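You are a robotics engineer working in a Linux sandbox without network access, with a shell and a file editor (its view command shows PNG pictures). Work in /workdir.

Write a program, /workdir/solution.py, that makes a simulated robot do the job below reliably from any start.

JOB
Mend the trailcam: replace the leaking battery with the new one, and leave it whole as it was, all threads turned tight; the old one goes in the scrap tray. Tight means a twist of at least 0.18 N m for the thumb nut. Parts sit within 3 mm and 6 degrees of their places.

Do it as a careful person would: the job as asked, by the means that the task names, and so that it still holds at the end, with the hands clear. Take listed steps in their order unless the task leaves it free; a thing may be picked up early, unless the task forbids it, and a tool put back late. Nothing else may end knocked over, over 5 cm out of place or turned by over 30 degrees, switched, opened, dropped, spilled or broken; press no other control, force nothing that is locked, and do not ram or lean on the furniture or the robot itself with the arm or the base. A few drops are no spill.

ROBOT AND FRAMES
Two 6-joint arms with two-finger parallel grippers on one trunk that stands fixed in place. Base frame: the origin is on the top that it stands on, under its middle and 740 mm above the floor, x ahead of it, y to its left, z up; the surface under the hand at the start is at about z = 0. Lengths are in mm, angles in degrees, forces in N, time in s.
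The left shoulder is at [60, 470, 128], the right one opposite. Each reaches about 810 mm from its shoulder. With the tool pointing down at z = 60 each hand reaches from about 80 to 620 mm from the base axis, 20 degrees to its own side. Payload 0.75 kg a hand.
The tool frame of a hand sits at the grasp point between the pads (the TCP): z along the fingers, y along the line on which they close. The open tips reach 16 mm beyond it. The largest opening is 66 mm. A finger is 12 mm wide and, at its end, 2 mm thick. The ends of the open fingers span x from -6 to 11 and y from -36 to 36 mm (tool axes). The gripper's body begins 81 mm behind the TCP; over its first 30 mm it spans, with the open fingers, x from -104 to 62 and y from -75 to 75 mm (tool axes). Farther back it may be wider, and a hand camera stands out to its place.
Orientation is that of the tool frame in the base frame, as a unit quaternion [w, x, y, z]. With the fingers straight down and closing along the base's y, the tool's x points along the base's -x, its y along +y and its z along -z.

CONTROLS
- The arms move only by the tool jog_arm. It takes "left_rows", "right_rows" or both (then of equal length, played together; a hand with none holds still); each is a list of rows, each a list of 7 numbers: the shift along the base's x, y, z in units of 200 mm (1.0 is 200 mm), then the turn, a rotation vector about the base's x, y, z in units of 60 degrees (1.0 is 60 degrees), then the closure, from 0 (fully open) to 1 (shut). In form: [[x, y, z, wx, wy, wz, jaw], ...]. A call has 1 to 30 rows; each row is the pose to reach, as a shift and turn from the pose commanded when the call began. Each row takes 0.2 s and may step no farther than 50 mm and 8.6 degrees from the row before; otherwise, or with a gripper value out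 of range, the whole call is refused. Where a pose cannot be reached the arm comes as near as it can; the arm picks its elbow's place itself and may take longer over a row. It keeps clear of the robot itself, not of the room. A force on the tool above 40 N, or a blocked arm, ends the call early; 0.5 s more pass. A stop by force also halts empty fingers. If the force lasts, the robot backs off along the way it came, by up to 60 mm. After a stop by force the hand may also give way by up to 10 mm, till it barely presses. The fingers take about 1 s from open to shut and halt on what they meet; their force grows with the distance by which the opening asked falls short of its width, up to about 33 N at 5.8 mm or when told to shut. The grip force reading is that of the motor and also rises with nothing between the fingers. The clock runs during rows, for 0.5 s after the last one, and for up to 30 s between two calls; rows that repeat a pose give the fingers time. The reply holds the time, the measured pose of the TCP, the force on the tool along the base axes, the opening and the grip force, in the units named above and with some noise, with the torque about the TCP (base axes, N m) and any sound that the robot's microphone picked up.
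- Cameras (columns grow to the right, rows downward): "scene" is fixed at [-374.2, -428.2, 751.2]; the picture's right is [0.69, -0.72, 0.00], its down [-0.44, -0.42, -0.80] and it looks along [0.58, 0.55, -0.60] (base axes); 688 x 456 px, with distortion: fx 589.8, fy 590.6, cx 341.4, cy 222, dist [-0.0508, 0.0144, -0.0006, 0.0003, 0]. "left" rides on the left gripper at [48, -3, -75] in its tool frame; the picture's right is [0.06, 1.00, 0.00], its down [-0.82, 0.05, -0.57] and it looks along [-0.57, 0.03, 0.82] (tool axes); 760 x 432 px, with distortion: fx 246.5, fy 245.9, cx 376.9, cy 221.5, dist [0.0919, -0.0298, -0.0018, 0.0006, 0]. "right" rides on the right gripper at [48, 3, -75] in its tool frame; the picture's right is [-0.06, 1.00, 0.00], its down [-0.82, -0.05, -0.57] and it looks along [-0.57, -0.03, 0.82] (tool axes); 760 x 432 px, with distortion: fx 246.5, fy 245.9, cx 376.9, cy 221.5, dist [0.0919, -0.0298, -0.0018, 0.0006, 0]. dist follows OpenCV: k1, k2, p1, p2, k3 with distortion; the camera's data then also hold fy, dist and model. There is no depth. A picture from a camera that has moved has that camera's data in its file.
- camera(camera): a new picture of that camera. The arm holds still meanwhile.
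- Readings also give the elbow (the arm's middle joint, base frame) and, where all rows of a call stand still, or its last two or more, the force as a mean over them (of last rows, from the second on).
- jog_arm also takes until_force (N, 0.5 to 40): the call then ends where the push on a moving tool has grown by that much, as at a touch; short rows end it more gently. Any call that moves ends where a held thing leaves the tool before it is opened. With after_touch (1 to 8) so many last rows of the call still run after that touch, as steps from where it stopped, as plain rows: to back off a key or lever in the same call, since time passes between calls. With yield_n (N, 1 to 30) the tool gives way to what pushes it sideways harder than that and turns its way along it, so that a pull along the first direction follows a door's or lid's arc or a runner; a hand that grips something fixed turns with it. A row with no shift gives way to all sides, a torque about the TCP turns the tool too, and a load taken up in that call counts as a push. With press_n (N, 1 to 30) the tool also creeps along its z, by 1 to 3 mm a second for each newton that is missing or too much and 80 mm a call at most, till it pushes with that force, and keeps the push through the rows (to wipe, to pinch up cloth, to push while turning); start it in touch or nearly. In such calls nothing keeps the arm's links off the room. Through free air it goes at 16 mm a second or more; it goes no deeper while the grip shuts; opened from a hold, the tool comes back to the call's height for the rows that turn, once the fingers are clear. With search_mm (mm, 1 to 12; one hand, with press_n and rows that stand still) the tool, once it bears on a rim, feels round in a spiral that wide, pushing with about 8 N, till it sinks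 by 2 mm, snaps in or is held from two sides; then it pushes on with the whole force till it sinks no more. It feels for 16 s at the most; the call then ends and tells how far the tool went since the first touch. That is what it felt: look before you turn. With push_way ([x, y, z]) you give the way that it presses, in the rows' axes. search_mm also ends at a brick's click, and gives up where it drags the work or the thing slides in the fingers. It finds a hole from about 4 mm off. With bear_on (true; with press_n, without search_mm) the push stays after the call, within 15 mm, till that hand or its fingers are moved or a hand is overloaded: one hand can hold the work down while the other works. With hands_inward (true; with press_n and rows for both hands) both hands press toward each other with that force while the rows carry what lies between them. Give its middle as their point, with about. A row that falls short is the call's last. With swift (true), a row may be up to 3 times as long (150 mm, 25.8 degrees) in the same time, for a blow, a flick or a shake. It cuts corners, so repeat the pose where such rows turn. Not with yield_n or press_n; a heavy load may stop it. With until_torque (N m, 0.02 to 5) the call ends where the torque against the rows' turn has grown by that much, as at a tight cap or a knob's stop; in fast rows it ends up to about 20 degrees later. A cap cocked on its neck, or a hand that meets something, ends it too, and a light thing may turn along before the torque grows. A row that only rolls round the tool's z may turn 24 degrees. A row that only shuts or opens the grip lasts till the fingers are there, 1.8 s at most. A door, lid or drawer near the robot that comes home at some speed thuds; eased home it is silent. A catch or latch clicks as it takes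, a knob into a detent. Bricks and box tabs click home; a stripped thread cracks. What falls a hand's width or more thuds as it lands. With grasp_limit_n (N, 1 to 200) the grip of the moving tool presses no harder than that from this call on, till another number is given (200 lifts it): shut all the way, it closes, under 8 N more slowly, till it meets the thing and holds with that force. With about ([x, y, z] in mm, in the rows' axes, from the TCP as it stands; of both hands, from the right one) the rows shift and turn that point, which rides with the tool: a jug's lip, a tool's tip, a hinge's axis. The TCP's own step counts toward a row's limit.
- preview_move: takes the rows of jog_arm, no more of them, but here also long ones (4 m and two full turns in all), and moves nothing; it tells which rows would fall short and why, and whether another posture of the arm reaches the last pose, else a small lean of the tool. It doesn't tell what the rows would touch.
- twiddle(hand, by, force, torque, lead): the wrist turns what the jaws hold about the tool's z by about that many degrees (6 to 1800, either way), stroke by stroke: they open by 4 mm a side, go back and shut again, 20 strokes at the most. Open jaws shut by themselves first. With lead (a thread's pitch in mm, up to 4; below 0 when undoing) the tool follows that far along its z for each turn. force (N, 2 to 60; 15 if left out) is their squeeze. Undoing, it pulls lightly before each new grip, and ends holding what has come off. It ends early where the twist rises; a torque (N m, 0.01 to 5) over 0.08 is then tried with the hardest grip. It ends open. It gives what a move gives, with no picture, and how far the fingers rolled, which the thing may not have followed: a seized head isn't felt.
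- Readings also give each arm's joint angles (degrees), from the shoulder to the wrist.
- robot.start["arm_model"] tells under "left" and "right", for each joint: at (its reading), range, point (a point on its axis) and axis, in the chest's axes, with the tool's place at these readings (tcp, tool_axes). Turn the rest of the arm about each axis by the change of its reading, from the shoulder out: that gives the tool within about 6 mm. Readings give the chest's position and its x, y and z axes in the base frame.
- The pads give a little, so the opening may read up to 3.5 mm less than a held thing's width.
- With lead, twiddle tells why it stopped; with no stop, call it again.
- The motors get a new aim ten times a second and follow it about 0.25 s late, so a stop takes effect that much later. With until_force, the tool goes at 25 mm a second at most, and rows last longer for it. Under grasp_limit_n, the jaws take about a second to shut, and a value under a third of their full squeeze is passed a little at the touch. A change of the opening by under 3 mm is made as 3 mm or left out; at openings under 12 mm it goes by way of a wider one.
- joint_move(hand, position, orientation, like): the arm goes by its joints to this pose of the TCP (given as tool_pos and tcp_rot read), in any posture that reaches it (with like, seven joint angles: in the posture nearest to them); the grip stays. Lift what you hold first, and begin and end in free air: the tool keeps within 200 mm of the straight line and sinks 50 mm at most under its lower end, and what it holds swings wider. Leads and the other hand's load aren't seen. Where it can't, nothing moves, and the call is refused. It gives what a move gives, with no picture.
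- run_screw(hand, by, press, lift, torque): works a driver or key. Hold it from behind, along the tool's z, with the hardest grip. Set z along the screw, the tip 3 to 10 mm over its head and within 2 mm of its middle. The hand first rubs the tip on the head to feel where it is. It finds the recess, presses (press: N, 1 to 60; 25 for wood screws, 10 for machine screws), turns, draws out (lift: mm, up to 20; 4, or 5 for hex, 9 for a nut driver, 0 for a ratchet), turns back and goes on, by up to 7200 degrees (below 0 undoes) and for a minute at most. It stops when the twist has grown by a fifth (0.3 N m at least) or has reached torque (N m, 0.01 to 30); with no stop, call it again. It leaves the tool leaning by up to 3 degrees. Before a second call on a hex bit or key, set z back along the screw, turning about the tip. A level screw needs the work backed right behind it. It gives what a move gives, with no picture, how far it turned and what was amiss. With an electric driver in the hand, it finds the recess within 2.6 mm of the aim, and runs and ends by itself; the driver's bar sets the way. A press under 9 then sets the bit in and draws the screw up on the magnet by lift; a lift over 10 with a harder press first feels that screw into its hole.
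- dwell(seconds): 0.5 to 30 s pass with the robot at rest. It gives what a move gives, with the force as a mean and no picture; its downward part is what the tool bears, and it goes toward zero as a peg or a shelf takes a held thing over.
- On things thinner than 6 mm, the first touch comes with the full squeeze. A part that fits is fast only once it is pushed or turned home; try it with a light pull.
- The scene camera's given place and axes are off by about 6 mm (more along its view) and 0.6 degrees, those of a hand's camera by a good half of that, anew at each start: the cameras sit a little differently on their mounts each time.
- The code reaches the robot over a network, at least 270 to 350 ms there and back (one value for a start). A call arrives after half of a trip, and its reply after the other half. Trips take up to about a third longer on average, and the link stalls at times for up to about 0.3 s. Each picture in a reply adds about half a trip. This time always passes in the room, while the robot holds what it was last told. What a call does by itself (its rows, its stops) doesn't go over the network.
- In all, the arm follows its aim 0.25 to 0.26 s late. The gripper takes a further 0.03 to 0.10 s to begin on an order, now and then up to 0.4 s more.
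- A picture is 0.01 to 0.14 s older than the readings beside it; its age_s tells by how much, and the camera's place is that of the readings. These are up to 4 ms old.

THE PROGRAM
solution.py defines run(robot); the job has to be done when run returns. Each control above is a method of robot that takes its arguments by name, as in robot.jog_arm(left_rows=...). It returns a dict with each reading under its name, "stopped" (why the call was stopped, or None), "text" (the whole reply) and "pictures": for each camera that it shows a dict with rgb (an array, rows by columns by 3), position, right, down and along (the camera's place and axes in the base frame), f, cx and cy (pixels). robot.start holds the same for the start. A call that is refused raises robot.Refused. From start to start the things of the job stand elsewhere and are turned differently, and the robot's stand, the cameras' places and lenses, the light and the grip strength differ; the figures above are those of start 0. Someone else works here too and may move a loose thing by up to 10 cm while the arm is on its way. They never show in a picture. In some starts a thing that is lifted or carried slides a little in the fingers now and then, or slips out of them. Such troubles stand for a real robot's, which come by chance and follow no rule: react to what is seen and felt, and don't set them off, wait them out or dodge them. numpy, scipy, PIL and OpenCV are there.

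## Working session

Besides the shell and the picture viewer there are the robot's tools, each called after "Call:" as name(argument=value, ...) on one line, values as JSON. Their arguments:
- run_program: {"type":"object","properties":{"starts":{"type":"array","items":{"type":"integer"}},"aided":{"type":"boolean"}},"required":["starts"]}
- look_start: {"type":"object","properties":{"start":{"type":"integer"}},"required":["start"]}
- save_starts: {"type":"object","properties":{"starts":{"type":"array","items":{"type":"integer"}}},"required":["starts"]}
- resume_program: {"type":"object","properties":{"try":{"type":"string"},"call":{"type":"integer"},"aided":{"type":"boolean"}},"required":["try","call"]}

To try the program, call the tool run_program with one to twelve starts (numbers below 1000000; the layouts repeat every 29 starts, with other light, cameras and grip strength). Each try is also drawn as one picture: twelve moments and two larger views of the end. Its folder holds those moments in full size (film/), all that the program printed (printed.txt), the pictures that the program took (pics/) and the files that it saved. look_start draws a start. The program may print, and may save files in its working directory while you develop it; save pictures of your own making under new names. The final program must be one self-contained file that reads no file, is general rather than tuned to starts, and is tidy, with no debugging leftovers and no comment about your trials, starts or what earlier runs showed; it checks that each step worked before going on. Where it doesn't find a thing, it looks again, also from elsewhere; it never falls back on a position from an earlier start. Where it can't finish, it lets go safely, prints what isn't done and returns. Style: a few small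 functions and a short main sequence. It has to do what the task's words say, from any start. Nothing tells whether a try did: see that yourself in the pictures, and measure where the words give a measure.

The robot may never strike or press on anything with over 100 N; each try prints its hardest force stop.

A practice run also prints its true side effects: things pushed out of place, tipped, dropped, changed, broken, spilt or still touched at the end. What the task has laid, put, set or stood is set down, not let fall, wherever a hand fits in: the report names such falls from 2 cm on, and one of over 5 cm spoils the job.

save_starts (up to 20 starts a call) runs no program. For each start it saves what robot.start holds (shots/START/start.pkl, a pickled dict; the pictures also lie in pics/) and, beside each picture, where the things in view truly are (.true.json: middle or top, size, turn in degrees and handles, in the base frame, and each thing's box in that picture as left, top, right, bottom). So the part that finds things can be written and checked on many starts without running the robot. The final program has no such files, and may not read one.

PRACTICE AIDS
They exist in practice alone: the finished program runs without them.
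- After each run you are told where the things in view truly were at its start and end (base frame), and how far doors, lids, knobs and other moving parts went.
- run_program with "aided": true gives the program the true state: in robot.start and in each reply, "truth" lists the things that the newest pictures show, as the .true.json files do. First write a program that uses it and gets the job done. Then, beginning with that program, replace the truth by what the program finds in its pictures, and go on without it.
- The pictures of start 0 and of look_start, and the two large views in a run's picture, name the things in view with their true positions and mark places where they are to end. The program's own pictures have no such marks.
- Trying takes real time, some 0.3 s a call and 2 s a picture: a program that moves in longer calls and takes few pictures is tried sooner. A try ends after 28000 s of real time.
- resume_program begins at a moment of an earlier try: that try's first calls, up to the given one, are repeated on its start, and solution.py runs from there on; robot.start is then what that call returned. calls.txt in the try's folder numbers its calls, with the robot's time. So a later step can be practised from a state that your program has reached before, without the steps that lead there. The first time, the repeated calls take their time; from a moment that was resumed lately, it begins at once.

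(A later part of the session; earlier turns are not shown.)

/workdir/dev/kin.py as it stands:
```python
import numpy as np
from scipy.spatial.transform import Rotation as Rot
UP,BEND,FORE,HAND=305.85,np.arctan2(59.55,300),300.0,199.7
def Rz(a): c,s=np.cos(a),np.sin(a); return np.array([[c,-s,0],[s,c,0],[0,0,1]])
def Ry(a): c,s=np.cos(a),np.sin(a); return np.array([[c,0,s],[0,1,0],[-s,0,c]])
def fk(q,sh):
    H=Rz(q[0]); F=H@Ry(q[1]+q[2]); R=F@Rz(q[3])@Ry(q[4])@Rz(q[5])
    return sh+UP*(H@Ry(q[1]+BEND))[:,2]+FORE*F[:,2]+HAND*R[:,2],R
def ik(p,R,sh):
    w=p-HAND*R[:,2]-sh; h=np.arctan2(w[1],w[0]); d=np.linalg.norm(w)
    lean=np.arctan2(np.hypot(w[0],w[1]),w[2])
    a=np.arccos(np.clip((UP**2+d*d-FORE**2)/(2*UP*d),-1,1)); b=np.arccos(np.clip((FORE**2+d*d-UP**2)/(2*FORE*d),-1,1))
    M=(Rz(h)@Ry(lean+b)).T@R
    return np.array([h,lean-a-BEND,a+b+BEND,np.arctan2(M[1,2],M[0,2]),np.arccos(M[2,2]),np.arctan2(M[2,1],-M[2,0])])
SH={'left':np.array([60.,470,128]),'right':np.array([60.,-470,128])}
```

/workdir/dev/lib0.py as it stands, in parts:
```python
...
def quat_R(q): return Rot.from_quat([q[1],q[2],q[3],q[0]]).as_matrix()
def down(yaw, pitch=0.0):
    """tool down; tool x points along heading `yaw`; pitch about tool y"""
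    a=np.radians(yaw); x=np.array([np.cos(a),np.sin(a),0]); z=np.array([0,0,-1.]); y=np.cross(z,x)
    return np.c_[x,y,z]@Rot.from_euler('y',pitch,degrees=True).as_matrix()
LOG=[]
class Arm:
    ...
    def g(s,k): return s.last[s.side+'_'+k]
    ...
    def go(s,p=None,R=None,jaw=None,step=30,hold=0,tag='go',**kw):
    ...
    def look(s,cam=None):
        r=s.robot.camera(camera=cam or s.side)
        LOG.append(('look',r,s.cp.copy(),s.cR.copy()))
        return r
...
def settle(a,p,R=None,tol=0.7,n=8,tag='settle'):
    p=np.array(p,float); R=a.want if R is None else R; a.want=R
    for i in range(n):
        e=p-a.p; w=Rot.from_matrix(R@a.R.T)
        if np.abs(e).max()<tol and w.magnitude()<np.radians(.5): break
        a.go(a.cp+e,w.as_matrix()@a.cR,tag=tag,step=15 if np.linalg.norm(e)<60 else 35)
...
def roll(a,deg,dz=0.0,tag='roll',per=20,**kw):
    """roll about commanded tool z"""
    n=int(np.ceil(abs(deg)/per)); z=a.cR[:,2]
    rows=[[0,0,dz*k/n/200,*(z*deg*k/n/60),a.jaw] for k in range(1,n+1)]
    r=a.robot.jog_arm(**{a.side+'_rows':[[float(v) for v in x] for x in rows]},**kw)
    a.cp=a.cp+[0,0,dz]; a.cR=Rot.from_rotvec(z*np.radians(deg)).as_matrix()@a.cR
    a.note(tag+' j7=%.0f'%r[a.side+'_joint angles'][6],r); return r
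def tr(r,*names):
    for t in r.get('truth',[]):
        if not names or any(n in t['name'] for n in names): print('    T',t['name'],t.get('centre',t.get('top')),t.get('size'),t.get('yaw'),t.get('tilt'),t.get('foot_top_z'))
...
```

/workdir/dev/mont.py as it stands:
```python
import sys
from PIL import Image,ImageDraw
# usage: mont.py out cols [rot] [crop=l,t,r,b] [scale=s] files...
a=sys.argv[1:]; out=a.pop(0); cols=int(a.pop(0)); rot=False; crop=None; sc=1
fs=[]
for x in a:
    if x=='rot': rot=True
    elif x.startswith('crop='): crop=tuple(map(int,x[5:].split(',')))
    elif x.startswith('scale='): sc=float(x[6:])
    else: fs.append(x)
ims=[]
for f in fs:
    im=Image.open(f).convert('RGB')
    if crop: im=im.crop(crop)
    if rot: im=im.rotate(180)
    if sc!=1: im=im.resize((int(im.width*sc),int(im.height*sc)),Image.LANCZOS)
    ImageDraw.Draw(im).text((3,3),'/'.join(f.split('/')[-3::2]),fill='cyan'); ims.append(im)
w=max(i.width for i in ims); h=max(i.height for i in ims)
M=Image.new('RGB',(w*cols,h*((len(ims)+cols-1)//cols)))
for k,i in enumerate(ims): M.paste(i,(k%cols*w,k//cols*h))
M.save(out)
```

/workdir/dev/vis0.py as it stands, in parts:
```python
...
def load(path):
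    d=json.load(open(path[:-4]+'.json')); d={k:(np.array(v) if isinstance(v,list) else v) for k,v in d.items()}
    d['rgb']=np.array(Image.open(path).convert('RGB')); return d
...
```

Call:
run_program(starts=[0,2,5,13], aided=true)

```text
start 0: the program ran to its end; ended at 126 s after 111 calls; force stops 0; side effects: none; picture: runs/007_start0/film.png
truly, at the start (base frame, mm): new battery middle [149.0, -170.0, 25.0], turned -37.0 degrees; top cover middle [140.0, -30.0, 145.0], turned -90.0 degrees; thumb nut middle [140.0, 26.0, 174.0], turned -90.0 degrees; thumb nut middle [140.0, -86.0, 174.0], turned -90.0 degrees; leaflet middle [450.0, 368.0, 133.0], turned -103.0 degrees
truly, at the end (base frame, mm): new battery middle [149.0, -170.0, 25.0], turned -37.0 degrees; top cover middle [140.0, -30.0, 145.0], turned -90.0 degrees; thumb nut middle [140.0, 26.0, 174.0], turned -90.0 degrees; thumb nut middle [140.0, -86.0, 174.0], turned -90.0 degrees; cam scrap top [108.0, 153.0, 4.0], turned -53.0 degrees; leaflet middle [450.0, 368.0, 133.0], turned -103.0 degrees; scrap tray middle [108.0, 153.0, 13.0], turned -53.0 degrees
 T=[-0.25, 0.16, 0.02] gap=66.0 gf=0.0 stop=None pics=[]
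small t=102.4 p=[ 96.8 -88.5 223.1] dp=[-0.1 -1.3 -5.8] dR=[-0.7  0.2 -0.2] F=[-2.3, -9.2, -4.8] T=[0.25, -0.14, -0.07] gap=66.0 gf=0.1 stop=None pics=[]
big t=105.0 p=[ 116.1 -164.2  251.9] dp=[ 1.   2.6 -7. ] dR=[-1.3  0.5 -0.1] F=[2.1, 10.1, 3.9] T=[0.15, -0.05, -0.07] gap=66.0 gf=0.0 stop=None pics=[]
small t=106.5 p=[ 113.  -163.8  249.6] dp=[ 1.2  1.2 -5.4] dR=[-1.1  0.4  0.1] F=[2.3, 7.0, 5.0] T=[-0.25, 0.17, 0.05] gap=66.0 gf=0.1 stop=None pics=[]
small t=107.5 p=[ 112.6 -165.9  246.9] dp=[ 0.5  1.5 -6.4] dR=[-1.2  0.4  0.2] F=[2.3, 9.9, 5.3] T=[-0.27, 0.1, 0.01] gap=66.0 gf=0.0 stop=None pics=[]
big t=109.3 p=[ 172.5 -218.1  209.3] dp=[-0.1  2.4 -2.8] dR=[-0.7  0.3 -0.3] F=[2.0, 5.3, 3.1] T=[0.15, 0.03, -0.04] gap=66.0 gf=0.0 stop=None pics=[]
small t=110.9 p=[ 175.1 -222.7  209.1] dp=[ 0.1  1.  -4.7] dR=[-0.8  0.5 -0. ] F=[0.6, 0.9, -1.4] T=[0.19, -0.23, -0.03] gap=66.0 gf=0.2 stop=None pics=[]
small t=111.9 p=[ 174.1 -222.3  208.7] dp=[ 1.3  1.6 -5.2] dR=[-1.4  0.5  0.6] F=[4.4, 7.3, 4.3] T=[-0.32, 0.03, 0.04] gap=66.0 gf=0.0 stop=None pics=[]
big t=114.2 p=[100.3 -99.4 282.4] dp=[ 0.5 -0.7 -5.4] dR=[-0.7  0.2  0.3] F=[-0.8, -10.2, -7.0] T=[0.3, 0.11, 0.04] gap=66.0 gf=0.1 stop=None pics=[]
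small t=115.7 p=[ 99.5 -95.7 278.7] dp=[ 1.3 -1.  -5. ] dR=[-1.   0.2 -0.1] F=[-1.0, -10.9, -7.1] T=[0.25, -0.05, 0.0] gap=66.0 gf=0.1 stop=None pics=[]
small t=116.7 p=[ 97.8 -92.3 278.6] dp=[ 1.6  0.8 -5.5] dR=[-1.   0.1 -0.4] F=[0.8, 2.6, 2.2] T=[-0.15, -0.09, -0.01] gap=66.0 gf=0.0 stop=None pics=[]
big t=118.3 p=[ 118.1 -146.3  282.2] dp=[-0.2  3.2 -7. ] dR=[-1.5  0.4 -0.1] F=[0.9, 10.4, 5.4] T=[-0.24, 0.18, 0.02] gap=66.0 gf=0.1 stop=None pics=[]
small t=119.9 p=[ 119.4 -148.8  283.8] dp=[-0.6  2.9 -7.4] dR=[-1.6  0.4  0.1] F=[0.9, 9.0, 4.9] T=[-0.2, 0.12, 0.0] gap=66.0 gf=0.0 stop=None pics=[]
small t=120.9 p=[ 119.6 -154.3  284.5] dp=[ 0.2  2.5 -7.3] dR=[-1.8  0.6 -0.1] F=[2.3, 10.7, 6.2] T=[-0.25, 0.17, 0.0] gap=66.0 gf=0.1 stop=None pics=[]
big t=122.3 p=[ 118.3 -150.4  241.1] dp=[ 0.5  1.8 -6.7] dR=[-1.6  0.   0.2] F=[1.4, 10.5, 3.5] T=[-0.31, -0.07, -0.01] gap=66.0 gf=0.1 stop=None pics=[]
small t=123.9 p=[ 114.1 -149.5  241.2] dp=[ 1.1  1.  -9.4] dR=[-1.7  0.   0.4] F=[0.7, 2.9, -3.1] T=[0.12, -0.12, 0.03] gap=66.0 gf=0.0 stop=None pics=[]
small t=124.9 p=[ 106.7 -147.7  241.4] dp=[ 0.6  0.5 -5.7] dR=[-1.3  0.4  0.3] F=[1.0, 2.9, 2.4] T=[-0.24, 0.14, 0.07] gap=66.0 gf=0.0 stop=None pics=[]

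start 2: the program ran to its end; ended at 124 s after 111 calls; force stops 0; side effects: none; picture: runs/007_start2/film.png
truly, at the start (base frame, mm): new battery middle [99.0, 87.0, 25.0], turned 165.0 degrees; top cover middle [240.0, 70.0, 145.0], turned -90.0 degrees; thumb nut middle [240.0, 126.0, 174.0], turned -90.0 degrees; thumb nut middle [240.0, 14.0, 174.0], turned -90.0 degrees; cam scrap top [251.0, 267.0, 4.0], turned 75.0 degrees; leaflet middle [457.0, 391.0, 133.0], turned -92.0 degrees; scrap tray middle [251.0, 267.0, 13.0], turned 75.0 degrees; mug middle [598.0, -443.0, 48.0], turned -60.0 degrees
truly, at the end (base frame, mm): new battery middle [99.0, 87.0, 25.0], turned 165.0 degrees; top cover middle [240.0, 70.0, 145.0], turned -90.0 degrees; thumb nut middle [240.0, 126.0, 174.0], turned -90.0 degrees; thumb nut middle [240.0, 14.0, 174.0], turned -90.0 degrees; cam scrap top [251.0, 267.0, 4.0], turned 75.0 degrees; scrap tray middle [251.0, 267.0, 13.0], turned 75.0 degrees; leaflet middle [457.0, 391.0, 133.0], turned -92.0 degrees; mug middle [598.0, -443.0, 48.0], turned -60.0 degrees
  3.2 -6.8] dR=[ 1.2  0.8 -0.1] F=[-4.4, 10.3, -5.3] T=[0.03, 0.14, 0.0] gap=66.0 gf=0.0 stop=None pics=[]
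small t=101.5 p=[248.6 141.1 221.3] dp=[-1.3  3.6 -7.6] dR=[1.7 0.7 0.1] F=[-4.6, 7.2, -4.1] T=[0.31, 0.07, 0.07] gap=66.0 gf=0.1 stop=None pics=[]
big t=104.0 p=[185.2 195.  253.2] dp=[ 2.3 -1.8 -5.7] dR=[ 1.2  0.2 -0.1] F=[5.1, -9.5, 3.9] T=[-0.25, -0.21, -0.05] gap=66.0 gf=0.1 stop=None pics=[]
small t=105.5 p=[182.  197.9 249.1] dp=[ 2.4 -0.7 -5.9] dR=[ 1.3  0.5 -0. ] F=[4.6, -8.7, 5.4] T=[0.33, 0.0, -0.02] gap=66.0 gf=0.1 stop=None pics=[]
small t=106.5 p=[180.3 197.1 248.9] dp=[ 0.4  0.9 -4.4] dR=[0.8 0.3 0.3] F=[0.4, -2.3, 4.3] T=[0.21, 0.18, 0.06] gap=66.0 gf=0.0 stop=None pics=[]
big t=108.1 p=[106.9 207.8 207. ] dp=[ 1.7 -0.7 -5.1] dR=[ 1.   0.1 -0.3] F=[1.0, -9.2, 4.6] T=[0.29, 0.02, -0.02] gap=66.0 gf=0.1 stop=None pics=[]
small t=109.6 p=[108.  207.4 207.9] dp=[ 0.3  2.1 -5.9] dR=[ 1.   0.  -0.3] F=[-1.3, 8.0, -4.9] T=[-0.24, -0.1, -0.05] gap=66.0 gf=0.0 stop=None pics=[]
small t=110.7 p=[107.  208.4 209.3] dp=[ 1.5  3.2 -4.6] dR=[0.7 0.  0.4] F=[0.1, 7.9, -5.6] T=[-0.26, -0.11, 0.02] gap=66.0 gf=0.1 stop=None pics=[]
big t=112.9 p=[234.5 150.8 283.3] dp=[ 0.4  1.4 -4.5] dR=[0.6 0.5 0.2] F=[-6.2, 9.5, -7.8] T=[-0.17, -0.24, 0.01] gap=66.0 gf=0.0 stop=None pics=[]
small t=114.4 p=[234.9 150.5 276.2] dp=[ 2.4 -2.9 -7.5] dR=[ 1.4  0.7 -0.2] F=[5.8, -11.0, 6.7] T=[0.28, 0.04, -0.03] gap=66.0 gf=0.0 stop=None pics=[]
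small t=115.4 p=[234.6 152.1 274.4] dp=[ 4.1 -2.9 -9.7] dR=[ 0.9  0.8 -0.1] F=[3.9, -6.8, 1.8] T=[-0.31, -0.09, -0.03] gap=66.0 gf=0.1 stop=None pics=[]
big t=117.0 p=[194.1 177.1 283. ] dp=[ 3.9 -3.6 -6.2] dR=[ 1.4  0.4 -0.2] F=[5.2, -10.5, 5.7] T=[-0.01, -0.12, -0.03] gap=66.0 gf=0.0 stop=None pics=[]
small t=118.5 p=[193.5 178.  283.7] dp=[ 1.6 -0.5 -7.5] dR=[1.1 0.6 0.2] F=[-1.4, 3.8, -7.0] T=[-0.27, -0.22, 0.0] gap=66.0 gf=0.1 stop=None pics=[]
small t=119.5 p=[191.8 175.  286.9] dp=[ 0.5  1.6 -4.9] dR=[0.7 0.5 0.1] F=[-4.3, 8.8, -7.4] T=[-0.25, -0.03, -0.02] gap=66.0 gf=0.1 stop=None pics=[]
big t=121.0 p=[190.  182.3 240.4] dp=[ 1.  -0.9 -7.4] dR=[1.6 0.7 0.1] F=[4.3, -9.4, 4.5] T=[0.25, 0.17, -0.01] gap=66.0 gf=0.0 stop=None pics=[]
small t=122.4 p=[187.2 183.6 242.9] dp=[ 3.  -1.3 -7.7] dR=[1.  0.3 0.4] F=[3.9, -7.2, 0.7] T=[-0.24, -0.2, 0.02] gap=66.0 gf=0.1 stop=None pics=[]
small t=123.7 p=[178.3 186.4 241.1] dp=[ 0.9 -0.8 -6. ] dR=[1.3 0.7 0.1] F=[4.5, -10.5, 4.5] T=[0.27, 0.15, 0.0] gap=66.0 gf=0.0 stop=None pics=[]

start 5: the program ran to its end; ended at 130 s after 111 calls; force stops 0; side effects: none; picture: runs/007_start5/film.png
truly, at the start (base frame, mm): new battery middle [117.0, 34.0, 25.0], turned -137.0 degrees; top cover middle [290.0, 120.0, 145.0], turned -90.0 degrees; thumb nut middle [290.0, 176.0, 174.0], turned -90.0 degrees; thumb nut middle [290.0, 64.0, 174.0], turned -90.0 degrees; cam scrap top [185.0, 271.0, 4.0], turned 14.0 degrees; scrap tray middle [185.0, 271.0, 13.0], turned 14.0 degrees
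truly, at the end (base frame, mm): new battery middle [117.0, 34.0, 25.0], turned -137.0 degrees; top cover middle [290.0, 120.0, 145.0], turned -90.0 degrees; thumb nut middle [290.0, 176.0, 174.0], turned -90.0 degrees; thumb nut middle [290.0, 64.0, 174.0], turned -90.0 degrees; cam scrap top [185.0, 271.0, 4.0], turned 14.0 degrees; scrap tray middle [185.0, 271.0, 13.0], turned 14.0 degrees
p=[-0.1  2.8 -2.7] dR=[0.6 0.7 0.1] F=[-1.9, 4.2, -0.6] T=[0.19, 0.24, 0.06] gap=66.0 gf=0.0 stop=None pics=[]
small t=106.2 p=[287.  190.3 223.7] dp=[-1.6  2.6 -5.2] dR=[ 1.1  0.8 -0. ] F=[-5.3, 6.3, -2.2] T=[0.29, 0.06, 0.05] gap=66.0 gf=0.0 stop=None pics=[]
big t=108.8 p=[215.2 235.  253.4] dp=[ 1.6 -1.2 -5.5] dR=[ 0.8  0.5 -0.2] F=[4.8, -7.1, 2.9] T=[-0.26, -0.12, -0.05] gap=66.0 gf=0.1 stop=None pics=[]
small t=110.3 p=[212.  238.  250.1] dp=[ 1.7  0.  -4.9] dR=[ 1.2  0.6 -0. ] F=[5.2, -6.9, 4.6] T=[0.26, 0.06, 0.01] gap=66.0 gf=0.0 stop=None pics=[]
small t=111.4 p=[211.4 237.  249.6] dp=[ 0.8  1.4 -3.7] dR=[0.5 0.4 0.2] F=[0.9, -3.0, 2.6] T=[0.27, 0.06, 0.01] gap=66.0 gf=0.0 stop=None pics=[]
big t=113.0 p=[135.8 235.9 207.3] dp=[ 0.8  0.4 -4.8] dR=[0.9 0.1 0.2] F=[2.4, -8.3, 3.2] T=[0.3, -0.03, 0.0] gap=66.0 gf=0.0 stop=None pics=[]
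small t=114.7 p=[136.3 234.3 208.5] dp=[-1.2  2.  -5.3] dR=[0.8 0.1 0.1] F=[-1.5, 5.6, -4.8] T=[-0.2, -0.18, -0.02] gap=66.0 gf=0.0 stop=None pics=[]
small t=115.8 p=[135.1 235.  209.4] dp=[-0.2  2.8 -4.5] dR=[0.4 0.2 0.3] F=[-1.0, 6.1, -4.5] T=[-0.27, -0.14, -0.05] gap=66.0 gf=0.1 stop=None pics=[]
big t=118.0 p=[270.8 198.4 282.1] dp=[-0.9  0.9 -5.7] dR=[1.  0.4 0.4] F=[-5.2, 7.5, -5.4] T=[-0.18, -0.28, 0.06] gap=66.0 gf=0.0 stop=None pics=[]
small t=119.7 p=[271.7 198.8 275.4] dp=[ 1.6 -2.7 -8.3] dR=[ 1.5  0.8 -0.1] F=[7.2, -9.9, 6.0] T=[0.28, 0.05, 0.01] gap=66.0 gf=0.0 stop=None pics=[]
small t=120.7 p=[270.9 200.6 275.8] dp=[ 2.8 -2.5 -8.3] dR=[ 0.8  0.9 -0.1] F=[6.3, -8.5, 3.6] T=[-0.29, -0.07, -0.03] gap=66.0 gf=0.0 stop=None pics=[]
big t=122.4 p=[226.2 220.6 282.9] dp=[ 2.9 -0.9 -6.3] dR=[1.1 0.5 0.1] F=[6.0, -7.8, 5.6] T=[0.23, 0.05, 0.0] gap=66.0 gf=0.1 stop=None pics=[]
small t=124.0 p=[224.9 220.5 285. ] dp=[-0.1  1.3 -6.2] dR=[0.6 0.5 0.2] F=[-2.0, 5.0, -5.4] T=[-0.27, -0.07, 0.0] gap=66.0 gf=0.0 stop=None pics=[]
small t=125.0 p=[224.5 216.  286.9] dp=[ 0.   1.9 -4.9] dR=[ 0.7  0.4 -0.2] F=[-3.2, 6.2, -5.2] T=[-0.29, -0.06, -0.07] gap=66.0 gf=0.0 stop=None pics=[]
big t=126.5 p=[221.9 222.9 241.4] dp=[ 0.1 -0.9 -6.4] dR=[ 0.9  0.6 -0. ] F=[3.3, -7.7, 4.0] T=[0.17, 0.24, -0.01] gap=66.0 gf=0.1 stop=None pics=[]
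small t=128.1 p=[219.1 226.  242.4] dp=[ 2.1  0.5 -8.2] dR=[1.3 0.5 0.3] F=[2.0, -4.3, -1.4] T=[-0.16, -0.23, 0.01] gap=66.0 gf=0.0 stop=None pics=[]
small t=129.2 p=[212.5 227.8 241. ] dp=[ 2.3  0.  -6.1] dR=[0.8 0.8 0.2] F=[4.6, -7.8, 4.2] T=[0.16, 0.23, -0.01] gap=66.0 gf=0.0 stop=None pics=[]

start 13: the program ran to its end; ended at 131 s after 111 calls; force stops 0; side effects: none; picture: runs/007_start13/film.png
truly, at the start (base frame, mm): new battery middle [242.0, 32.0, 25.0], turned 63.0 degrees; top cover middle [140.0, 70.0, 145.0], turned -90.0 degrees; thumb nut middle [140.0, 126.0, 174.0], turned -90.0 degrees; thumb nut middle [140.0, 14.0, 174.0], turned -90.0 degrees; cam scrap top [14.0, 304.0, 4.0], turned -98.0 degrees; leaflet middle [391.0, 383.0, 133.0], turned -96.0 degrees; mug middle [498.0, -443.0, 48.0], turned -60.0 degrees
truly, at the end (base frame, mm): new battery middle [242.0, 32.0, 25.0], turned 63.0 degrees; top cover middle [140.0, 70.0, 145.0], turned -90.0 degrees; thumb nut middle [140.0, 126.0, 174.0], turned -90.0 degrees; thumb nut middle [140.0, 14.0, 174.0], turned -90.0 degrees; cam scrap top [14.0, 304.0, 4.0], turned -98.0 degrees; scrap tray middle [14.0, 304.0, 13.0], turned -98.0 degrees; mug middle [498.0, -443.0, 48.0], turned -60.0 degrees; leaflet middle [391.0, 383.0, 133.0], turned -96.0 degrees
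  3.7 -5.3] dR=[1.3 0.4 0.1] F=[-1.6, 7.8, -3.2] T=[0.26, 0.17, 0.05] gap=65.9 gf=0.0 stop=None pics=[]
small t=107.0 p=[164.6 136.  222.3] dp=[-0.9  1.9 -6.6] dR=[1.3 0.3 0.1] F=[-0.6, 0.1, -1.4] T=[0.3, -0.07, -0.01] gap=65.9 gf=0.1 stop=None pics=[]
big t=109.6 p=[114.8 204.6 254.2] dp=[ 2.1 -1.7 -4.7] dR=[ 1.   0.1 -0.4] F=[2.6, -8.4, 3.9] T=[-0.26, -0.16, -0.01] gap=65.9 gf=0.1 stop=None pics=[]
small t=111.2 p=[111.  207.2 250.7] dp=[ 1.6 -0.9 -4.3] dR=[ 1.2  0.3 -0. ] F=[2.9, -8.2, 5.1] T=[0.26, -0.07, -0.02] gap=65.9 gf=0.1 stop=None pics=[]
small t=112.3 p=[110.7 207.  250.5] dp=[ 1.   1.3 -2.8] dR=[0.7 0.3 0.4] F=[0.9, -0.1, 2.0] T=[0.11, -0.09, 0.02] gap=65.9 gf=0.0 stop=None pics=[]
big t=114.0 p=[ 40.1 234.9 209.2] dp=[ 0.5 -0.2 -2.9] dR=[ 0.8 -0.2 -0.1] F=[-1.0, -7.6, 3.6] T=[0.02, -0.04, 0.0] gap=65.9 gf=0.0 stop=None pics=[]
small t=115.7 p=[ 41.1 235.1 208.8] dp=[-0.9  3.1 -5. ] dR=[ 1.2 -0.4  0. ] F=[0.4, 2.8, -2.5] T=[0.0, -0.13, -0.01] gap=65.9 gf=0.0 stop=None pics=[]
small t=116.8 p=[ 40.1 234.4 209.7] dp=[ 0.3  2.6 -4.2] dR=[ 0.5 -0.3  0.2] F=[1.7, 6.0, -4.6] T=[-0.3, -0.09, 0.03] gap=65.9 gf=0.2 stop=None pics=[]
big t=119.0 p=[151.9 150.3 282.7] dp=[-0.1  1.6 -5.1] dR=[0.7 0.1 0.1] F=[-2.7, 8.9, -7.3] T=[-0.24, -0.15, 0.02] gap=65.9 gf=0.1 stop=None pics=[]
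small t=120.6 p=[151.  150.3 276.2] dp=[ 0.6 -2.4 -7.5] dR=[ 1.5  0.1 -0.3] F=[3.5, -11.4, 6.3] T=[0.32, -0.05, 0.03] gap=65.9 gf=0.1 stop=None pics=[]
small t=121.7 p=[150.1 152.6 276.1] dp=[ 1.7 -1.7 -8. ] dR=[ 1.2  0.4 -0.1] F=[1.1, -3.8, -1.8] T=[-0.24, -0.19, -0.01] gap=65.9 gf=0.0 stop=None pics=[]
big t=123.4 p=[117.4 187.5 284.5] dp=[ 1.2 -1.6 -4.7] dR=[ 1.1  0.  -0. ] F=[2.6, -9.5, 4.7] T=[0.3, -0.07, 0.0] gap=65.9 gf=0.1 stop=None pics=[]
small t=125.0 p=[117.  188.2 286.7] dp=[-0.9  1.4 -4.5] dR=[0.6 0.2 0.1] F=[-2.3, 7.1, -6.6] T=[-0.23, -0.17, 0.06] gap=65.9 gf=0.0 stop=None pics=[]
small t=126.1 p=[118.1 184.9 286.9] dp=[ 0.8  3.2 -4.9] dR=[0.8 0.5 0.1] F=[-0.9, 7.5, -6.4] T=[0.14, 0.11, -0.03] gap=65.9 gf=0.1 stop=None pics=[]
big t=127.6 p=[116.2 190.9 243.2] dp=[ 0.6 -0.9 -4.6] dR=[1.3 0.3 0.1] F=[1.9, -9.0, 4.3] T=[0.24, 0.14, 0.01] gap=65.9 gf=0.1 stop=None pics=[]
small t=129.2 p=[112.9 192.4 244. ] dp=[ 2.1 -1.1 -6.6] dR=[1.2 0.1 0.4] F=[2.4, -6.9, 1.8] T=[-0.14, -0.19, 0.02] gap=65.9 gf=0.1 stop=None pics=[]
small t=130.5 p=[105.3 194.7 241.7] dp=[ 1.3 -1.1 -5.4] dR=[ 1.2  0.5 -0.2] F=[2.3, -8.6, 5.4] T=[0.22, 0.15, -0.06] gap=65.9 gf=0.1 stop=None pics=[]
```

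```bash
cd /workdir; ls runs; du -sh runs/*; df -h .
```

```text
002_start1
004_start4
005_start4
006_start4
007_start0
007_start13
007_start2
007_start5
1.3M	runs/002_start1
23M	runs/004_start4
14M	runs/005_start4
9.8M	runs/006_start4
47M	runs/007_start0
48M	runs/007_start13
50M	runs/007_start2
49M	runs/007_start5
Filesystem      Size  Used Avail Use% Mounted on
/dev/vda        252G  1.7G   80G   3% /
```

```bash
cd /workdir/dev; cat > t3.py <<'EOF'
from kin import *; from lib0 import quat_R
import pickle
np.set_printoptions(precision=2,suppress=True,linewidth=200)
for s in (0,2,5,13):
    L=pickle.load(open(f'../runs/007_start{s}/log.pkl','rb')); side='right' if s==0 else 'left'; sh=SH[side]
    Q=[];C=[];T=[]
    for tag,r,cp,cR in L:
        if tag in('look','start'): continue
        Q.append(ik(np.array(r[side+'_tool_pos']),quat_R(r[side+'_tcp_rot']),sh)); C.append(ik(cp,cR,sh)); T.append(tag=='big')
    Q=np.array(Q);C=np.array(C);T=np.array(T)[1:]; dq=np.degrees(np.diff(Q,axis=0)); e=np.degrees(C-Q)[1:]; q=Q[1:]
    print('start',s)
    for j in range(6):
        G={1:[np.sin(q[:,1]+BEND),np.sin(q[:,1]+q[:,2])],2:[np.sin(q[:,1]+q[:,2])]}.get(j,[np.ones(len(q))])
        out=''
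        for nm,m in(('big',T&(abs(dq[:,j])>1)),('small',~T&(abs(dq[:,j])>.2))):
            A=np.c_[np.sign(dq[:,j]),np.array(G).T][m]; x=np.linalg.lstsq(A,e[m,j],rcond=None)[0]
            out+=f' {nm} n={m.sum()} {x} sd={np.std(A@x-e[m,j]):.2f}'
        print(j,out)
EOF
python3 t3.py; cd ..; python3 dev/mont.py pics/b.png 4 scale=0.65 $(for s in 0 2 5 13; do ls runs/007_start$s/pics/*.png | grep -v 000_ | sed -n '3p;7p;15p;25p'; done)
```

```text
start 0
0  big n=20 [0.11 0.01] sd=0.11 small n=30 [0.15 0.05] sd=0.12
1  big n=23 [ 0.71 -0.87 -0.59] sd=0.14 small n=19 [ 0.77 -1.02 -0.51] sd=0.15
2  big n=26 [ 0.41 -0.38] sd=0.16 small n=30 [ 0.42 -0.4 ] sd=0.21
3  big n=24 [0.2  0.01] sd=0.12 small n=25 [ 0.22 -0.02] sd=0.13
4  big n=22 [ 0.14 -0.03] sd=0.20 small n=35 [ 0.22 -0.05] sd=0.19
5  big n=25 [0.22 0.07] sd=0.18 small n=32 [0.19 0.12] sd=0.13
start 2
0  big n=22 [ 0.08 -0.09] sd=0.12 small n=28 [ 0.13 -0.1 ] sd=0.11
1  big n=23 [ 0.68 -0.86 -0.58] sd=0.20 small n=20 [ 0.6  -1.22 -0.48] sd=0.25
2  big n=26 [ 0.45 -0.41] sd=0.28 small n=32 [ 0.41 -0.42] sd=0.35
3  big n=24 [0.1  0.01] sd=0.13 small n=35 [0.12 0.03] sd=0.11
4  big n=18 [0.18 0.03] sd=0.18 small n=33 [ 0.2  -0.07] sd=0.23
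5  big n=25 [ 0.22 -0.07] sd=0.16 small n=31 [ 0.25 -0.07] sd=0.18
start 5
0  big n=22 [ 0.16 -0.07] sd=0.12 small n=24 [ 0.17 -0.1 ] sd=0.17
1  big n=23 [ 0.62 -1.22 -0.5 ] sd=0.19 small n=22 [ 0.63 -1.56 -0.47] sd=0.20
2  big n=26 [ 0.31 -0.39] sd=0.21 small n=34 [ 0.36 -0.41] sd=0.26
3  big n=23 [ 0.16 -0.01] sd=0.13 small n=27 [0.14 0.02] sd=0.13
4  big n=20 [ 0.17 -0.03] sd=0.15 small n=34 [ 0.18 -0.04] sd=0.22
5  big n=25 [ 0.19 -0.04] sd=0.14 small n=37 [ 0.11 -0.08] sd=0.18
start 13
0  big n=22 [ 0.15 -0.02] sd=0.09 small n=24 [ 0.19 -0.07] sd=0.16
1  big n=23 [ 0.66 -1.14 -0.51] sd=0.14 small n=19 [ 0.63 -1.21 -0.48] sd=0.19
2  big n=26 [ 0.38 -0.39] sd=0.17 small n=28 [ 0.42 -0.41] sd=0.20
3  big n=23 [ 0.11 -0.04] sd=0.11 small n=32 [ 0.15 -0.01] sd=0.15
4  big n=19 [ 0.19 -0.06] sd=0.19 small n=32 [ 0.2  -0.02] sd=0.15
5  big n=25 [0.24 0.03] sd=0.16 small n=33 [ 0.17 -0.05] sd=0.25
```

View /workdir/pics/b.png

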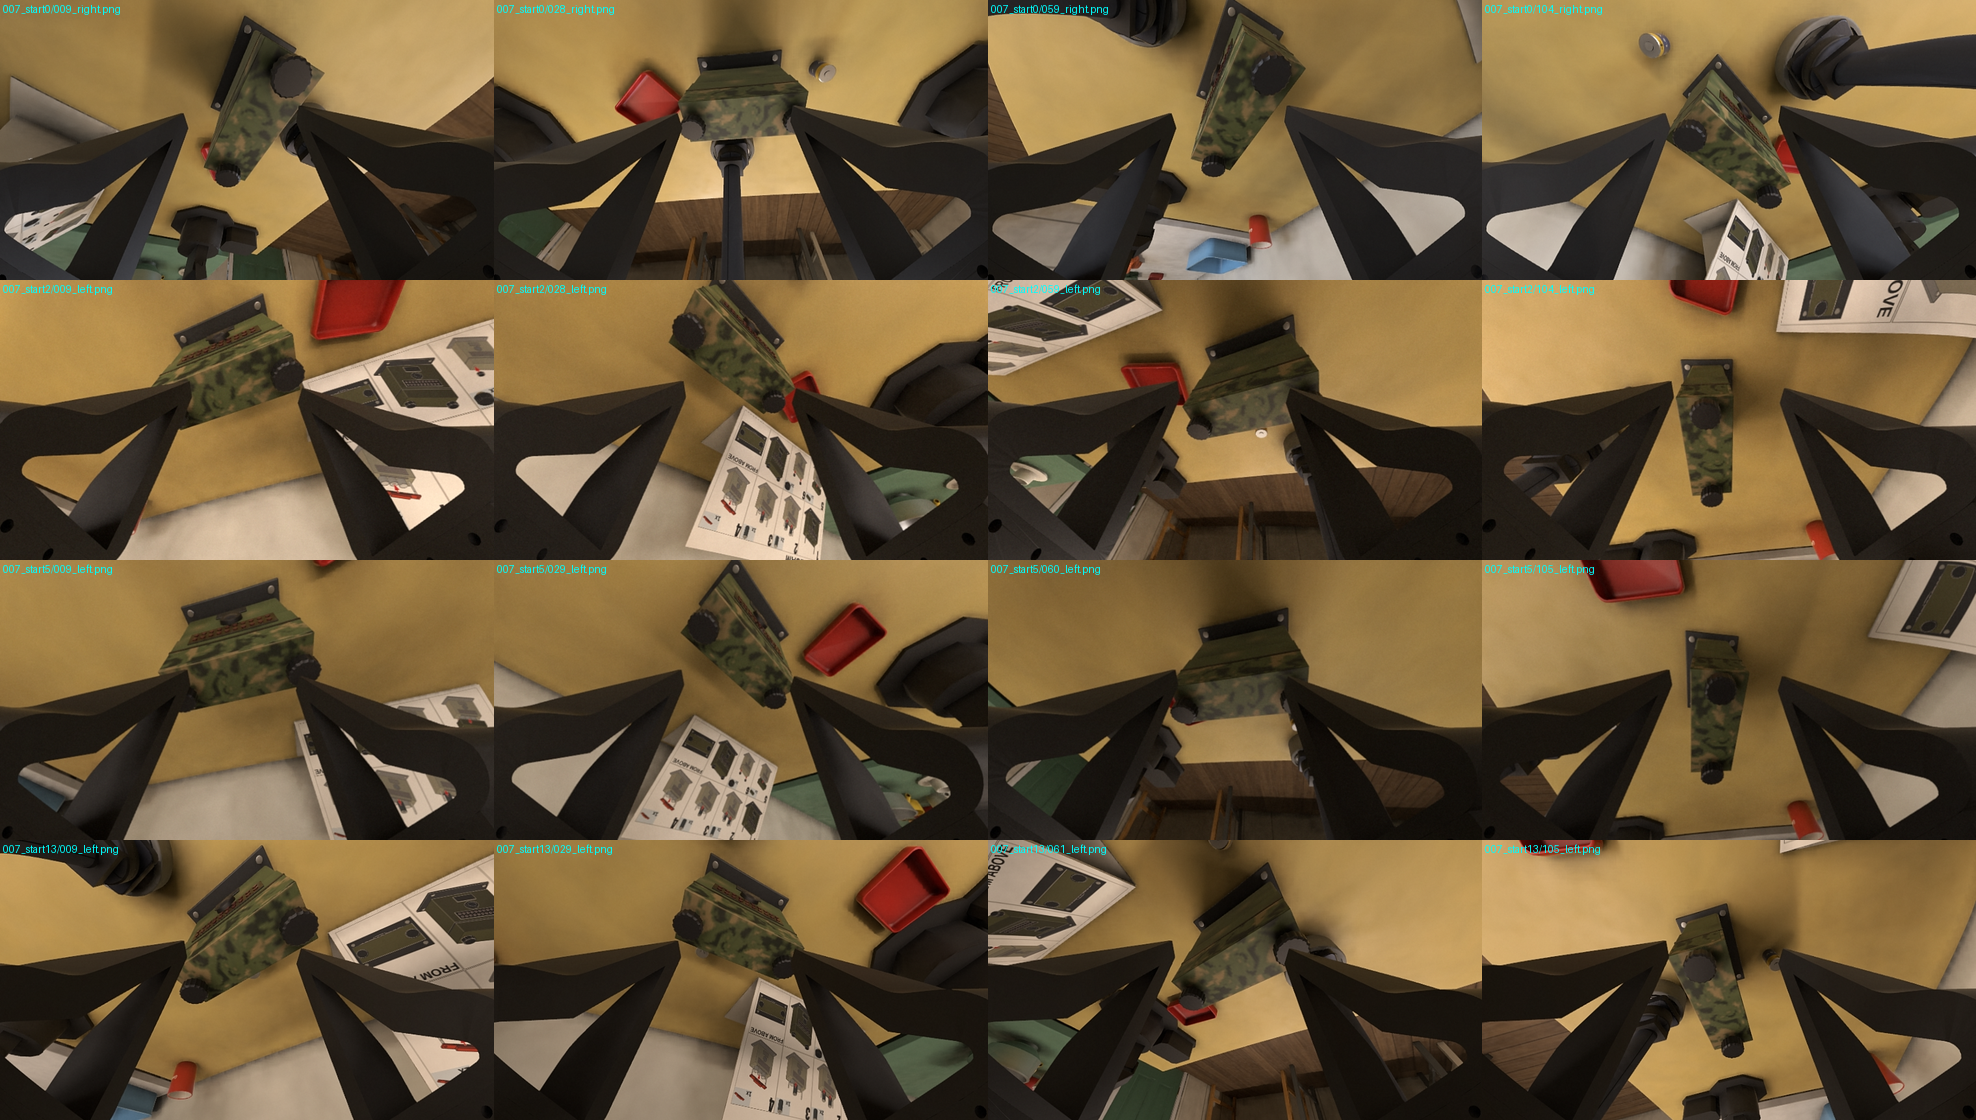

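```bash
cd /workdir/dev; cat > t4.py <<'EOF'
from kin import *; from lib0 import quat_R
import pickle
np.set_printoptions(precision=2,suppress=True,linewidth=200,floatmode='fixed',sign=' ')
def jac(q,sh):
    p,R=fk(q,sh); J=np.zeros((6,6))
    for j in range(6):
        d=np.zeros(6); d[j]=1e-5; p2,R2=fk(q+d,sh); J[:3,j]=(p2-p)/1e-5/1000; J[3:,j]=Rot.from_matrix(R2@R.T).as_rotvec()/1e-5
    return J
for s in (0,2,5,13):
    L=pickle.load(open(f'../runs/007_start{s}/log.pkl','rb')); side='right' if s==0 else 'left'; sh=SH[side]
    prev=None; E=[];TA=[];Q=[]
    for tag,r,cp,cR in L:
        if tag in('look','start'): continue
        q=ik(np.array(r[side+'_tool_pos']),quat_R(r[side+'_tcp_rot']),sh); c=ik(cp,cR,sh)
        tau=-jac(q,sh).T@np.r_[r[side+'_contact_force'],r[side+'_ft_torque']]
        E.append(np.degrees(c-q)); TA.append(tau); Q.append(q)
        if prev is not None and s==2 and len(E)<34: print(tag[:1],np.clip(np.degrees(q-prev),-9,9),'e',np.degrees(c-q),'tau',tau)
        prev=q
    E=np.array(E);TA=np.array(TA);q=np.array(Q)
    for j in range(6):
        G={1:[np.sin(q[:,1]+BEND),np.sin(q[:,1]+q[:,2])],2:[np.sin(q[:,1]+q[:,2])]}.get(j,[np.ones(len(q))])
        A=np.c_[TA[:,j],np.array(G).T]; x=np.linalg.lstsq(A,E[:,j],rcond=None)[0]; res=E[:,j]-A@x
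        print(s,j,x,'sd %.3f'%res.std(),'ac %.2f'%np.corrcoef(res[1:],res[:-1])[0,1])
EOF
python3 t4.py
```

```text
0 0 [ 0.13  0.06] sd 0.164 ac 0.13
0 1 [-0.30 -0.12 -0.94] sd 0.551 ac 0.48
0 2 [ 0.12 -0.35] sd 0.188 ac 0.16
0 3 [ 0.69 -0.06] sd 0.219 ac -0.05
0 4 [-0.05 -0.07] sd 0.236 ac 0.19
0 5 [ 2.72  0.11] sd 0.215 ac 0.09
b [-4.09  9.00 -5.03 -5.40 -4.70 -5.37] e [-0.19 -0.21 -0.97 -0.09 -0.22 -0.22] tau [ 0.37 -0.91 -3.90 -0.11 -2.97 -0.01]
s [ 0.20  0.11  0.01  0.01 -0.11  0.12] e [ 0.05 -0.09 -0.99 -0.13  0.10 -0.10] tau [ 0.19 -1.29 -3.79 -0.16 -2.41  0.07]
s [ 0.05  0.04 -0.01  0.12 -0.23 -0.07] e [ 0.02 -0.78  0.36 -0.02 -0.60 -0.23] tau [-0.04  0.74  1.04  0.11  0.19 -0.07]
b [-8.25 -2.22  9.00  9.00 -9.00 -9.00] e [-0.07 -1.63  0.39  0.34 -0.39 -0.10] tau [ 0.42  0.31  4.04  0.11  2.78 -0.00]
s [-0.93  0.03 -0.01  1.82  0.11 -0.00] e [-0.00 -1.48 -0.47  0.24  0.20  0.41] tau [-0.14 -1.60 -0.45  0.08  0.76  0.00]
s [ 0.20 -0.04 -0.47 -0.88  0.56  1.27] e [ 0.26 -0.88 -0.99 -0.10  0.47  0.24] tau [ 0.25 -1.69 -2.35  0.16 -0.66  0.01]
b [-1.73  3.72 -2.66 -9.00  0.69 -9.00] e [-0.14 -0.36 -0.69 -0.10 -0.40 -0.32] tau [-0.16 -1.03 -3.40 -0.29 -2.29 -0.04]
s [-0.48  0.61 -0.94  0.19  0.04 -0.26] e [-0.37 -0.11 -1.11  0.44 -0.10 -0.33] tau [ 0.34 -1.21 -4.03  0.08 -2.71 -0.03]
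s [-0.39  0.98 -1.39  0.34  0.35 -0.17] e [-0.11 -0.45 -0.58  0.09 -0.15 -0.01] tau [-0.08 -1.83 -4.55 -0.15 -2.49 -0.01]
b [ 2.55  5.59 -9.00  1.18  0.66 -9.00] e [ 0.13 -0.08 -1.37 -0.19  0.45 -0.21] tau [ 0.14 -1.50 -4.55 -0.10 -3.08 -0.03]
s [ 0.75  0.19 -0.78 -0.89  0.14  0.11] e [-0.11 -0.01 -1.45 -0.07  0.50  0.06] tau [-0.16 -1.26 -4.23 -0.24 -3.01  0.08]
s [-0.55  0.42 -0.82  0.45  0.57  0.24] e [-0.27 -0.49 -0.60  0.10 -0.07 -0.13] tau [ 0.06 -1.15 -2.65  0.04 -1.73  0.00]
b [ 3.06  5.14 -9.00  1.25  9.00 -9.00] e [-0.07 -0.17 -1.00  0.27  0.35 -0.16] tau [-0.24 -1.52 -3.51 -0.09 -2.58 -0.03]
s [-0.47  0.01 -0.08  0.35  0.33 -0.75] e [-0.28 -0.93 -0.44  0.25 -0.07 -0.43] tau [ 0.09 -1.22 -1.69  0.08 -0.83 -0.05]
s [ 0.08 -0.93  2.75  0.11 -2.04  0.00] e [-0.04 -1.77 -0.12 -0.08 -0.18  0.12] tau [ 0.07  1.06  4.77 -0.01  4.08  0.02]
b [-3.06 -6.15  9.00  6.25 -9.00  9.00] e [-0.13 -1.60 -0.17  0.11 -0.02  0.33] tau [ 0.23  0.70  4.04  0.05  3.25 -0.03]
s [ 0.32 -0.20  0.74 -0.24 -0.33  0.22] e [ 0.07 -1.72 -0.06  0.07 -0.14  0.23] tau [ 1.02  0.94  4.84  0.15  3.73 -0.00]
s [ 0.69 -0.05  0.13 -0.59 -0.15  1.99] e [ 0.06 -1.69 -0.14 -0.08 -0.10  0.07] tau [ 0.05  0.30  3.64 -0.17  2.99  0.05]
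b [-1.54 -4.88  8.60 -5.38  0.04  9.00] e [-0.32 -1.97  0.60 -0.07 -0.15 -0.06] tau [-0.57  0.42  4.23 -0.29  3.46  0.04]
s [-0.01 -0.38  0.87 -0.54  0.06  0.00] e [-0.18 -1.83  0.17 -0.14  0.18 -0.29] tau [-0.24  0.60  4.45 -0.11  3.54  0.02]
s [-0.60  0.04 -1.62  0.13  1.38 -0.51] e [-0.28 -0.95 -0.56  0.07  0.02 -0.54] tau [-0.04 -1.59 -3.04  0.01 -1.38 -0.03]
b [ 7.73 -0.35  4.39 -1.94 -4.12  9.00] e [ 0.03 -0.76 -0.18  0.00  0.16  0.36] tau [ 0.17  1.24  1.93  0.05  0.81 -0.00]
s [ 0.02  0.04  0.03 -0.29  0.30  0.88] e [ 0.12 -0.77  0.40 -0.32  0.02  0.40] tau [-0.17  0.88  1.93 -0.09  1.29  0.06]
s [-0.70 -0.67  1.04 -0.03 -0.08 -0.43] e [-0.19 -1.55 -0.11  0.07  0.08 -0.49] tau [-0.09  0.31  4.01  0.09  2.96 -0.03]
b [ 2.56 -7.75  3.62  4.81 -2.50  9.00] e [-0.01 -1.20 -0.50  0.18  0.13  0.20] tau [ 0.20  0.10  3.73  0.15  2.59  0.03]
s [-0.05 -0.36  0.53  0.12 -0.50  0.29] e [-0.02 -1.53 -0.03 -0.03 -0.23  0.40] tau [ 0.40  0.26  4.00  0.26  2.73 -0.00]
s [-0.21 -0.10  0.21  0.18  0.09 -0.02] e [-0.25 -0.38 -0.95  0.24  0.13  0.11] tau [ 0.07 -1.41 -2.65  0.17 -0.96  0.02]
b [ 3.56  5.41 -2.52  3.95  0.05  9.00] e [-0.06 -0.40 -0.65  0.20 -0.11  0.09] tau [-0.35 -1.41 -4.06 -0.03 -2.50  0.03]
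s [-0.19  0.23 -0.55  0.43 -0.28  0.28] e [-0.18 -0.31 -0.99  0.14  0.11  0.09] tau [-0.39 -1.08 -2.80  0.04 -1.83 -0.00]
s [-0.22 -0.15  1.81  0.91 -1.58 -0.06] e [-0.34 -1.72  0.10  0.39 -0.17 -0.25] tau [ 0.12  0.40  4.23 -0.09  2.92  0.03]
b [-1.42  7.92 -9.00 -3.07  3.68  9.00] e [-0.25 -0.31 -0.69 -0.18  0.03  0.35] tau [-0.53 -1.24 -4.28 -0.18 -2.83  0.02]
s [-0.10  0.01 -0.83  0.23  0.72  0.45] e [ 0.04 -0.28 -1.07 -0.01  0.39  0.30] tau [-0.48 -1.98 -4.26  0.01 -2.44  0.01]
2 0 [ 0.18 -0.12] sd 0.152 ac 0.15
2 1 [-0.35 -0.55 -0.78] sd 0.472 ac 0.38
2 2 [ 0.12 -0.38] sd 0.288 ac 0.08
2 3 [ 0.36  0.04] sd 0.153 ac -0.00
2 4 [-0.04 -0.05] sd 0.270 ac -0.19
2 5 [ 4.46 -0.06] sd 0.224 ac 0.06
5 0 [ 0.29 -0.11] sd 0.189 ac -0.08
5 1 [-0.28 -0.88 -0.62] sd 0.529 ac 0.47
5 2 [ 0.12 -0.39] sd 0.231 ac 0.24
5 3 [ 0.39  0.03] sd 0.191 ac -0.06
5 4 [-0.04 -0.04] sd 0.248 ac 0.06
5 5 [ 3.06 -0.03] sd 0.204 ac -0.02
13 0 [ 0.36 -0.05] sd 0.189 ac 0.11
13 1 [-0.22 -0.72 -0.62] sd 0.542 ac 0.43
13 2 [ 0.13 -0.40] sd 0.218 ac -0.04
13 3 [ 0.30  0.02] sd 0.182 ac 0.15
13 4 [-0.03 -0.07] sd 0.230 ac -0.08
13 5 [ 4.62 -0.03] sd 0.233 ac -0.01
```

```bash
cd /workdir; cat >> dev/lib0.py <<'EOF'
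import builtins
_OUT=[]
def print(*a): _OUT.append(' '.join(map(str,a)))
def dump():
    pickle.dump([(t,{k:v for k,v in r.items() if k!='pictures' or t=='look'},a,b) for t,r,a,b in LOG],open('log.pkl','wb')); open('out.txt','w').write('\n'.join(_OUT)+'\n')
EOF
cat dev/lib0.py dev/kin.py > solution.py; cat >> solution.py <<'EOF'
def ident(a):
    a.go([240,170,300],down(90),hold=2)
    for i in range(6): a.go(tag='hold')
    for i in range(20): a.go(a.cp+[.3,0,0],tag='x.3')
    for i in range(10): a.go(a.cp+[3,0,0],tag='x3')
    for i in range(10): a.go(a.cp+[-3,0,0],step=.6,tag='x-3slow')
    for i in range(10): a.go(a.cp+[0,0,-3],tag='z-3')
    for i in range(15): a.go(a.cp+[0,0,-.3],tag='z-.3')
    for i in range(8): a.go(a.cp+[0,0,-3],step=.6,tag='z-3slow')
    for i in range(8): a.go(a.cp+[0,0,3],hold=4,tag='z3hold')
    for i in range(8): a.go(a.cp+[0,0,20*(-1)**i],step=10,tag='z20')
def unscrew(a,y):
    settle(a,[241,y,215],down(90),n=3)
    a.go(jaw=0.35)
    settle(a,[241,y,195],n=2);
    settle(a,[241,y,185],n=3)
    for i in range(8):
        a.go(jaw=0.42,hold=0,tag='open')
        roll(a,a.g('joint angles')[6]+150)
        a.go(jaw=1,hold=0,tag='shut',grasp_limit_n=200)
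        r=roll(a,-300,1.0); tr(r,'nut')
    a.go(a.cp+[0,0,40],step=6); roll(a,a.g('joint angles')[6]+28); tr(a.look())
def put(a,x,y,z,jaw):
    a.go([x,y,260],down(90)); settle(a,[x,y,z+25],down(90),n=3); a.look()
    for i in range(6): tr(a.go(a.cp+[0,0,-5.5],step=3,tag='down'),'xx')
    a.look(); a.go(jaw=jaw); a.look(); a.go(a.cp+[0,0,50],step=10); tr(a.look()); a.go(jaw=0); a.go([x,y,260]); a.look()
def views(a):
    for p,yaw in (([240,170,240],90),([240,126,200],90),([240,80,200],90),([200,70,215],180),([170,120,215],140),([290,120,215],40)):
        a.go(p,down(yaw)); r=a.look()
    tr(r); a.go([240,130,240],down(90)); a.look('scene')
def run(robot):
    a=Arm(robot,'left')
    try:
        if a.p[0]<300: return ident(a)
        a.go([240,170,300],down(90),hold=2)
        unscrew(a,129); put(a,190,260,18,.35)
        unscrew(a,17); put(a,230,300,18,.35)
        views(a)
        settle(a,[241,73,200],down(90),n=3); settle(a,[241,73,160],n=3); a.look(); a.go(jaw=1); a.look()
        for i in range(5): a.go(a.cp+[0,0,14],step=4); tr(a.look(),'cover','bar')
        put(a,355,110,36,0)
        views(a)
    finally:
        dump()
EOF
```

```text
(no output)
```

Call:
run_program(starts=[2,4], aided=true)

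```text
start 2: the program ran to its end; ended at 123 s after 96 calls; force stops 0; side effects: none; picture: runs/008_start2/film.png
truly, at the start (base frame, mm): new battery middle [99.0, 87.0, 25.0], turned 165.0 degrees; top cover middle [240.0, 70.0, 145.0], turned -90.0 degrees; thumb nut middle [240.0, 126.0, 174.0], turned -90.0 degrees; thumb nut middle [240.0, 14.0, 174.0], turned -90.0 degrees; cam scrap top [251.0, 267.0, 4.0], turned 75.0 degrees; leaflet middle [457.0, 391.0, 133.0], turned -92.0 degrees; scrap tray middle [251.0, 267.0, 13.0], turned 75.0 degrees; mug middle [598.0, -443.0, 48.0], turned -60.0 degrees
truly, at the end (base frame, mm): new battery middle [99.0, 87.0, 25.0], turned 165.0 degrees; top cover middle [240.0, 70.0, 145.0], turned -90.0 degrees; thumb nut middle [240.0, 126.0, 174.0], turned -90.0 degrees; thumb nut middle [240.0, 14.0, 174.0], turned -90.0 degrees; cam scrap top [251.0, 267.0, 4.0], turned 75.0 degrees; scrap tray middle [251.0, 267.0, 13.0], turned 75.0 degrees; leaflet middle [457.0, 391.0, 133.0], turned -92.0 degrees; mug middle [598.0, -443.0, 48.0], turned -60.0 degrees

start 4: the program ran to its end; ended at 337 s after 191 calls; force stops 0; side effects: none; picture: runs/008_start4/film.png
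truly, at the start (base frame, mm): new battery middle [290.0, 237.0, 25.0], turned -164.0 degrees; top cover middle [240.0, 70.0, 145.0], turned -90.0 degrees; thumb nut middle [240.0, 126.0, 174.0], turned -90.0 degrees; thumb nut middle [240.0, 14.0, 174.0], turned -90.0 degrees; cam scrap top [101.0, 249.0, 4.0], turned -108.0 degrees; leaflet middle [513.0, 471.0, 133.0], turned -91.0 degrees; mug middle [598.0, -443.0, 48.0], turned -60.0 degrees; scrap tray middle [101.0, 249.0, 13.0], turned -108.0 degrees
truly, at the end (base frame, mm): battery middle [240.0, 100.0, 122.0], turned -90.0 degrees; battery middle [240.0, 40.0, 122.0], turned -90.0 degrees; new battery middle [290.0, 237.0, 25.0], turned -164.0 degrees; contact bar middle [240.0, 70.0, 153.0], turned -90.0 degrees; top cover middle [353.0, 105.0, 20.0], turned -90.0 degrees; thumb nut middle [191.0, 256.0, 9.0], turned -50.0 degrees; thumb nut middle [233.0, 297.0, 9.0], turned -19.0 degrees; leaking battery middle [240.0, 70.0, 122.0], turned -90.0 degrees; cam scrap top [101.0, 249.0, 4.0], turned -108.0 degrees; scrap tray middle [101.0, 249.0, 13.0], turned -108.0 degrees; mug middle [598.0, -443.0, 48.0], turned -60.0 degrees
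```

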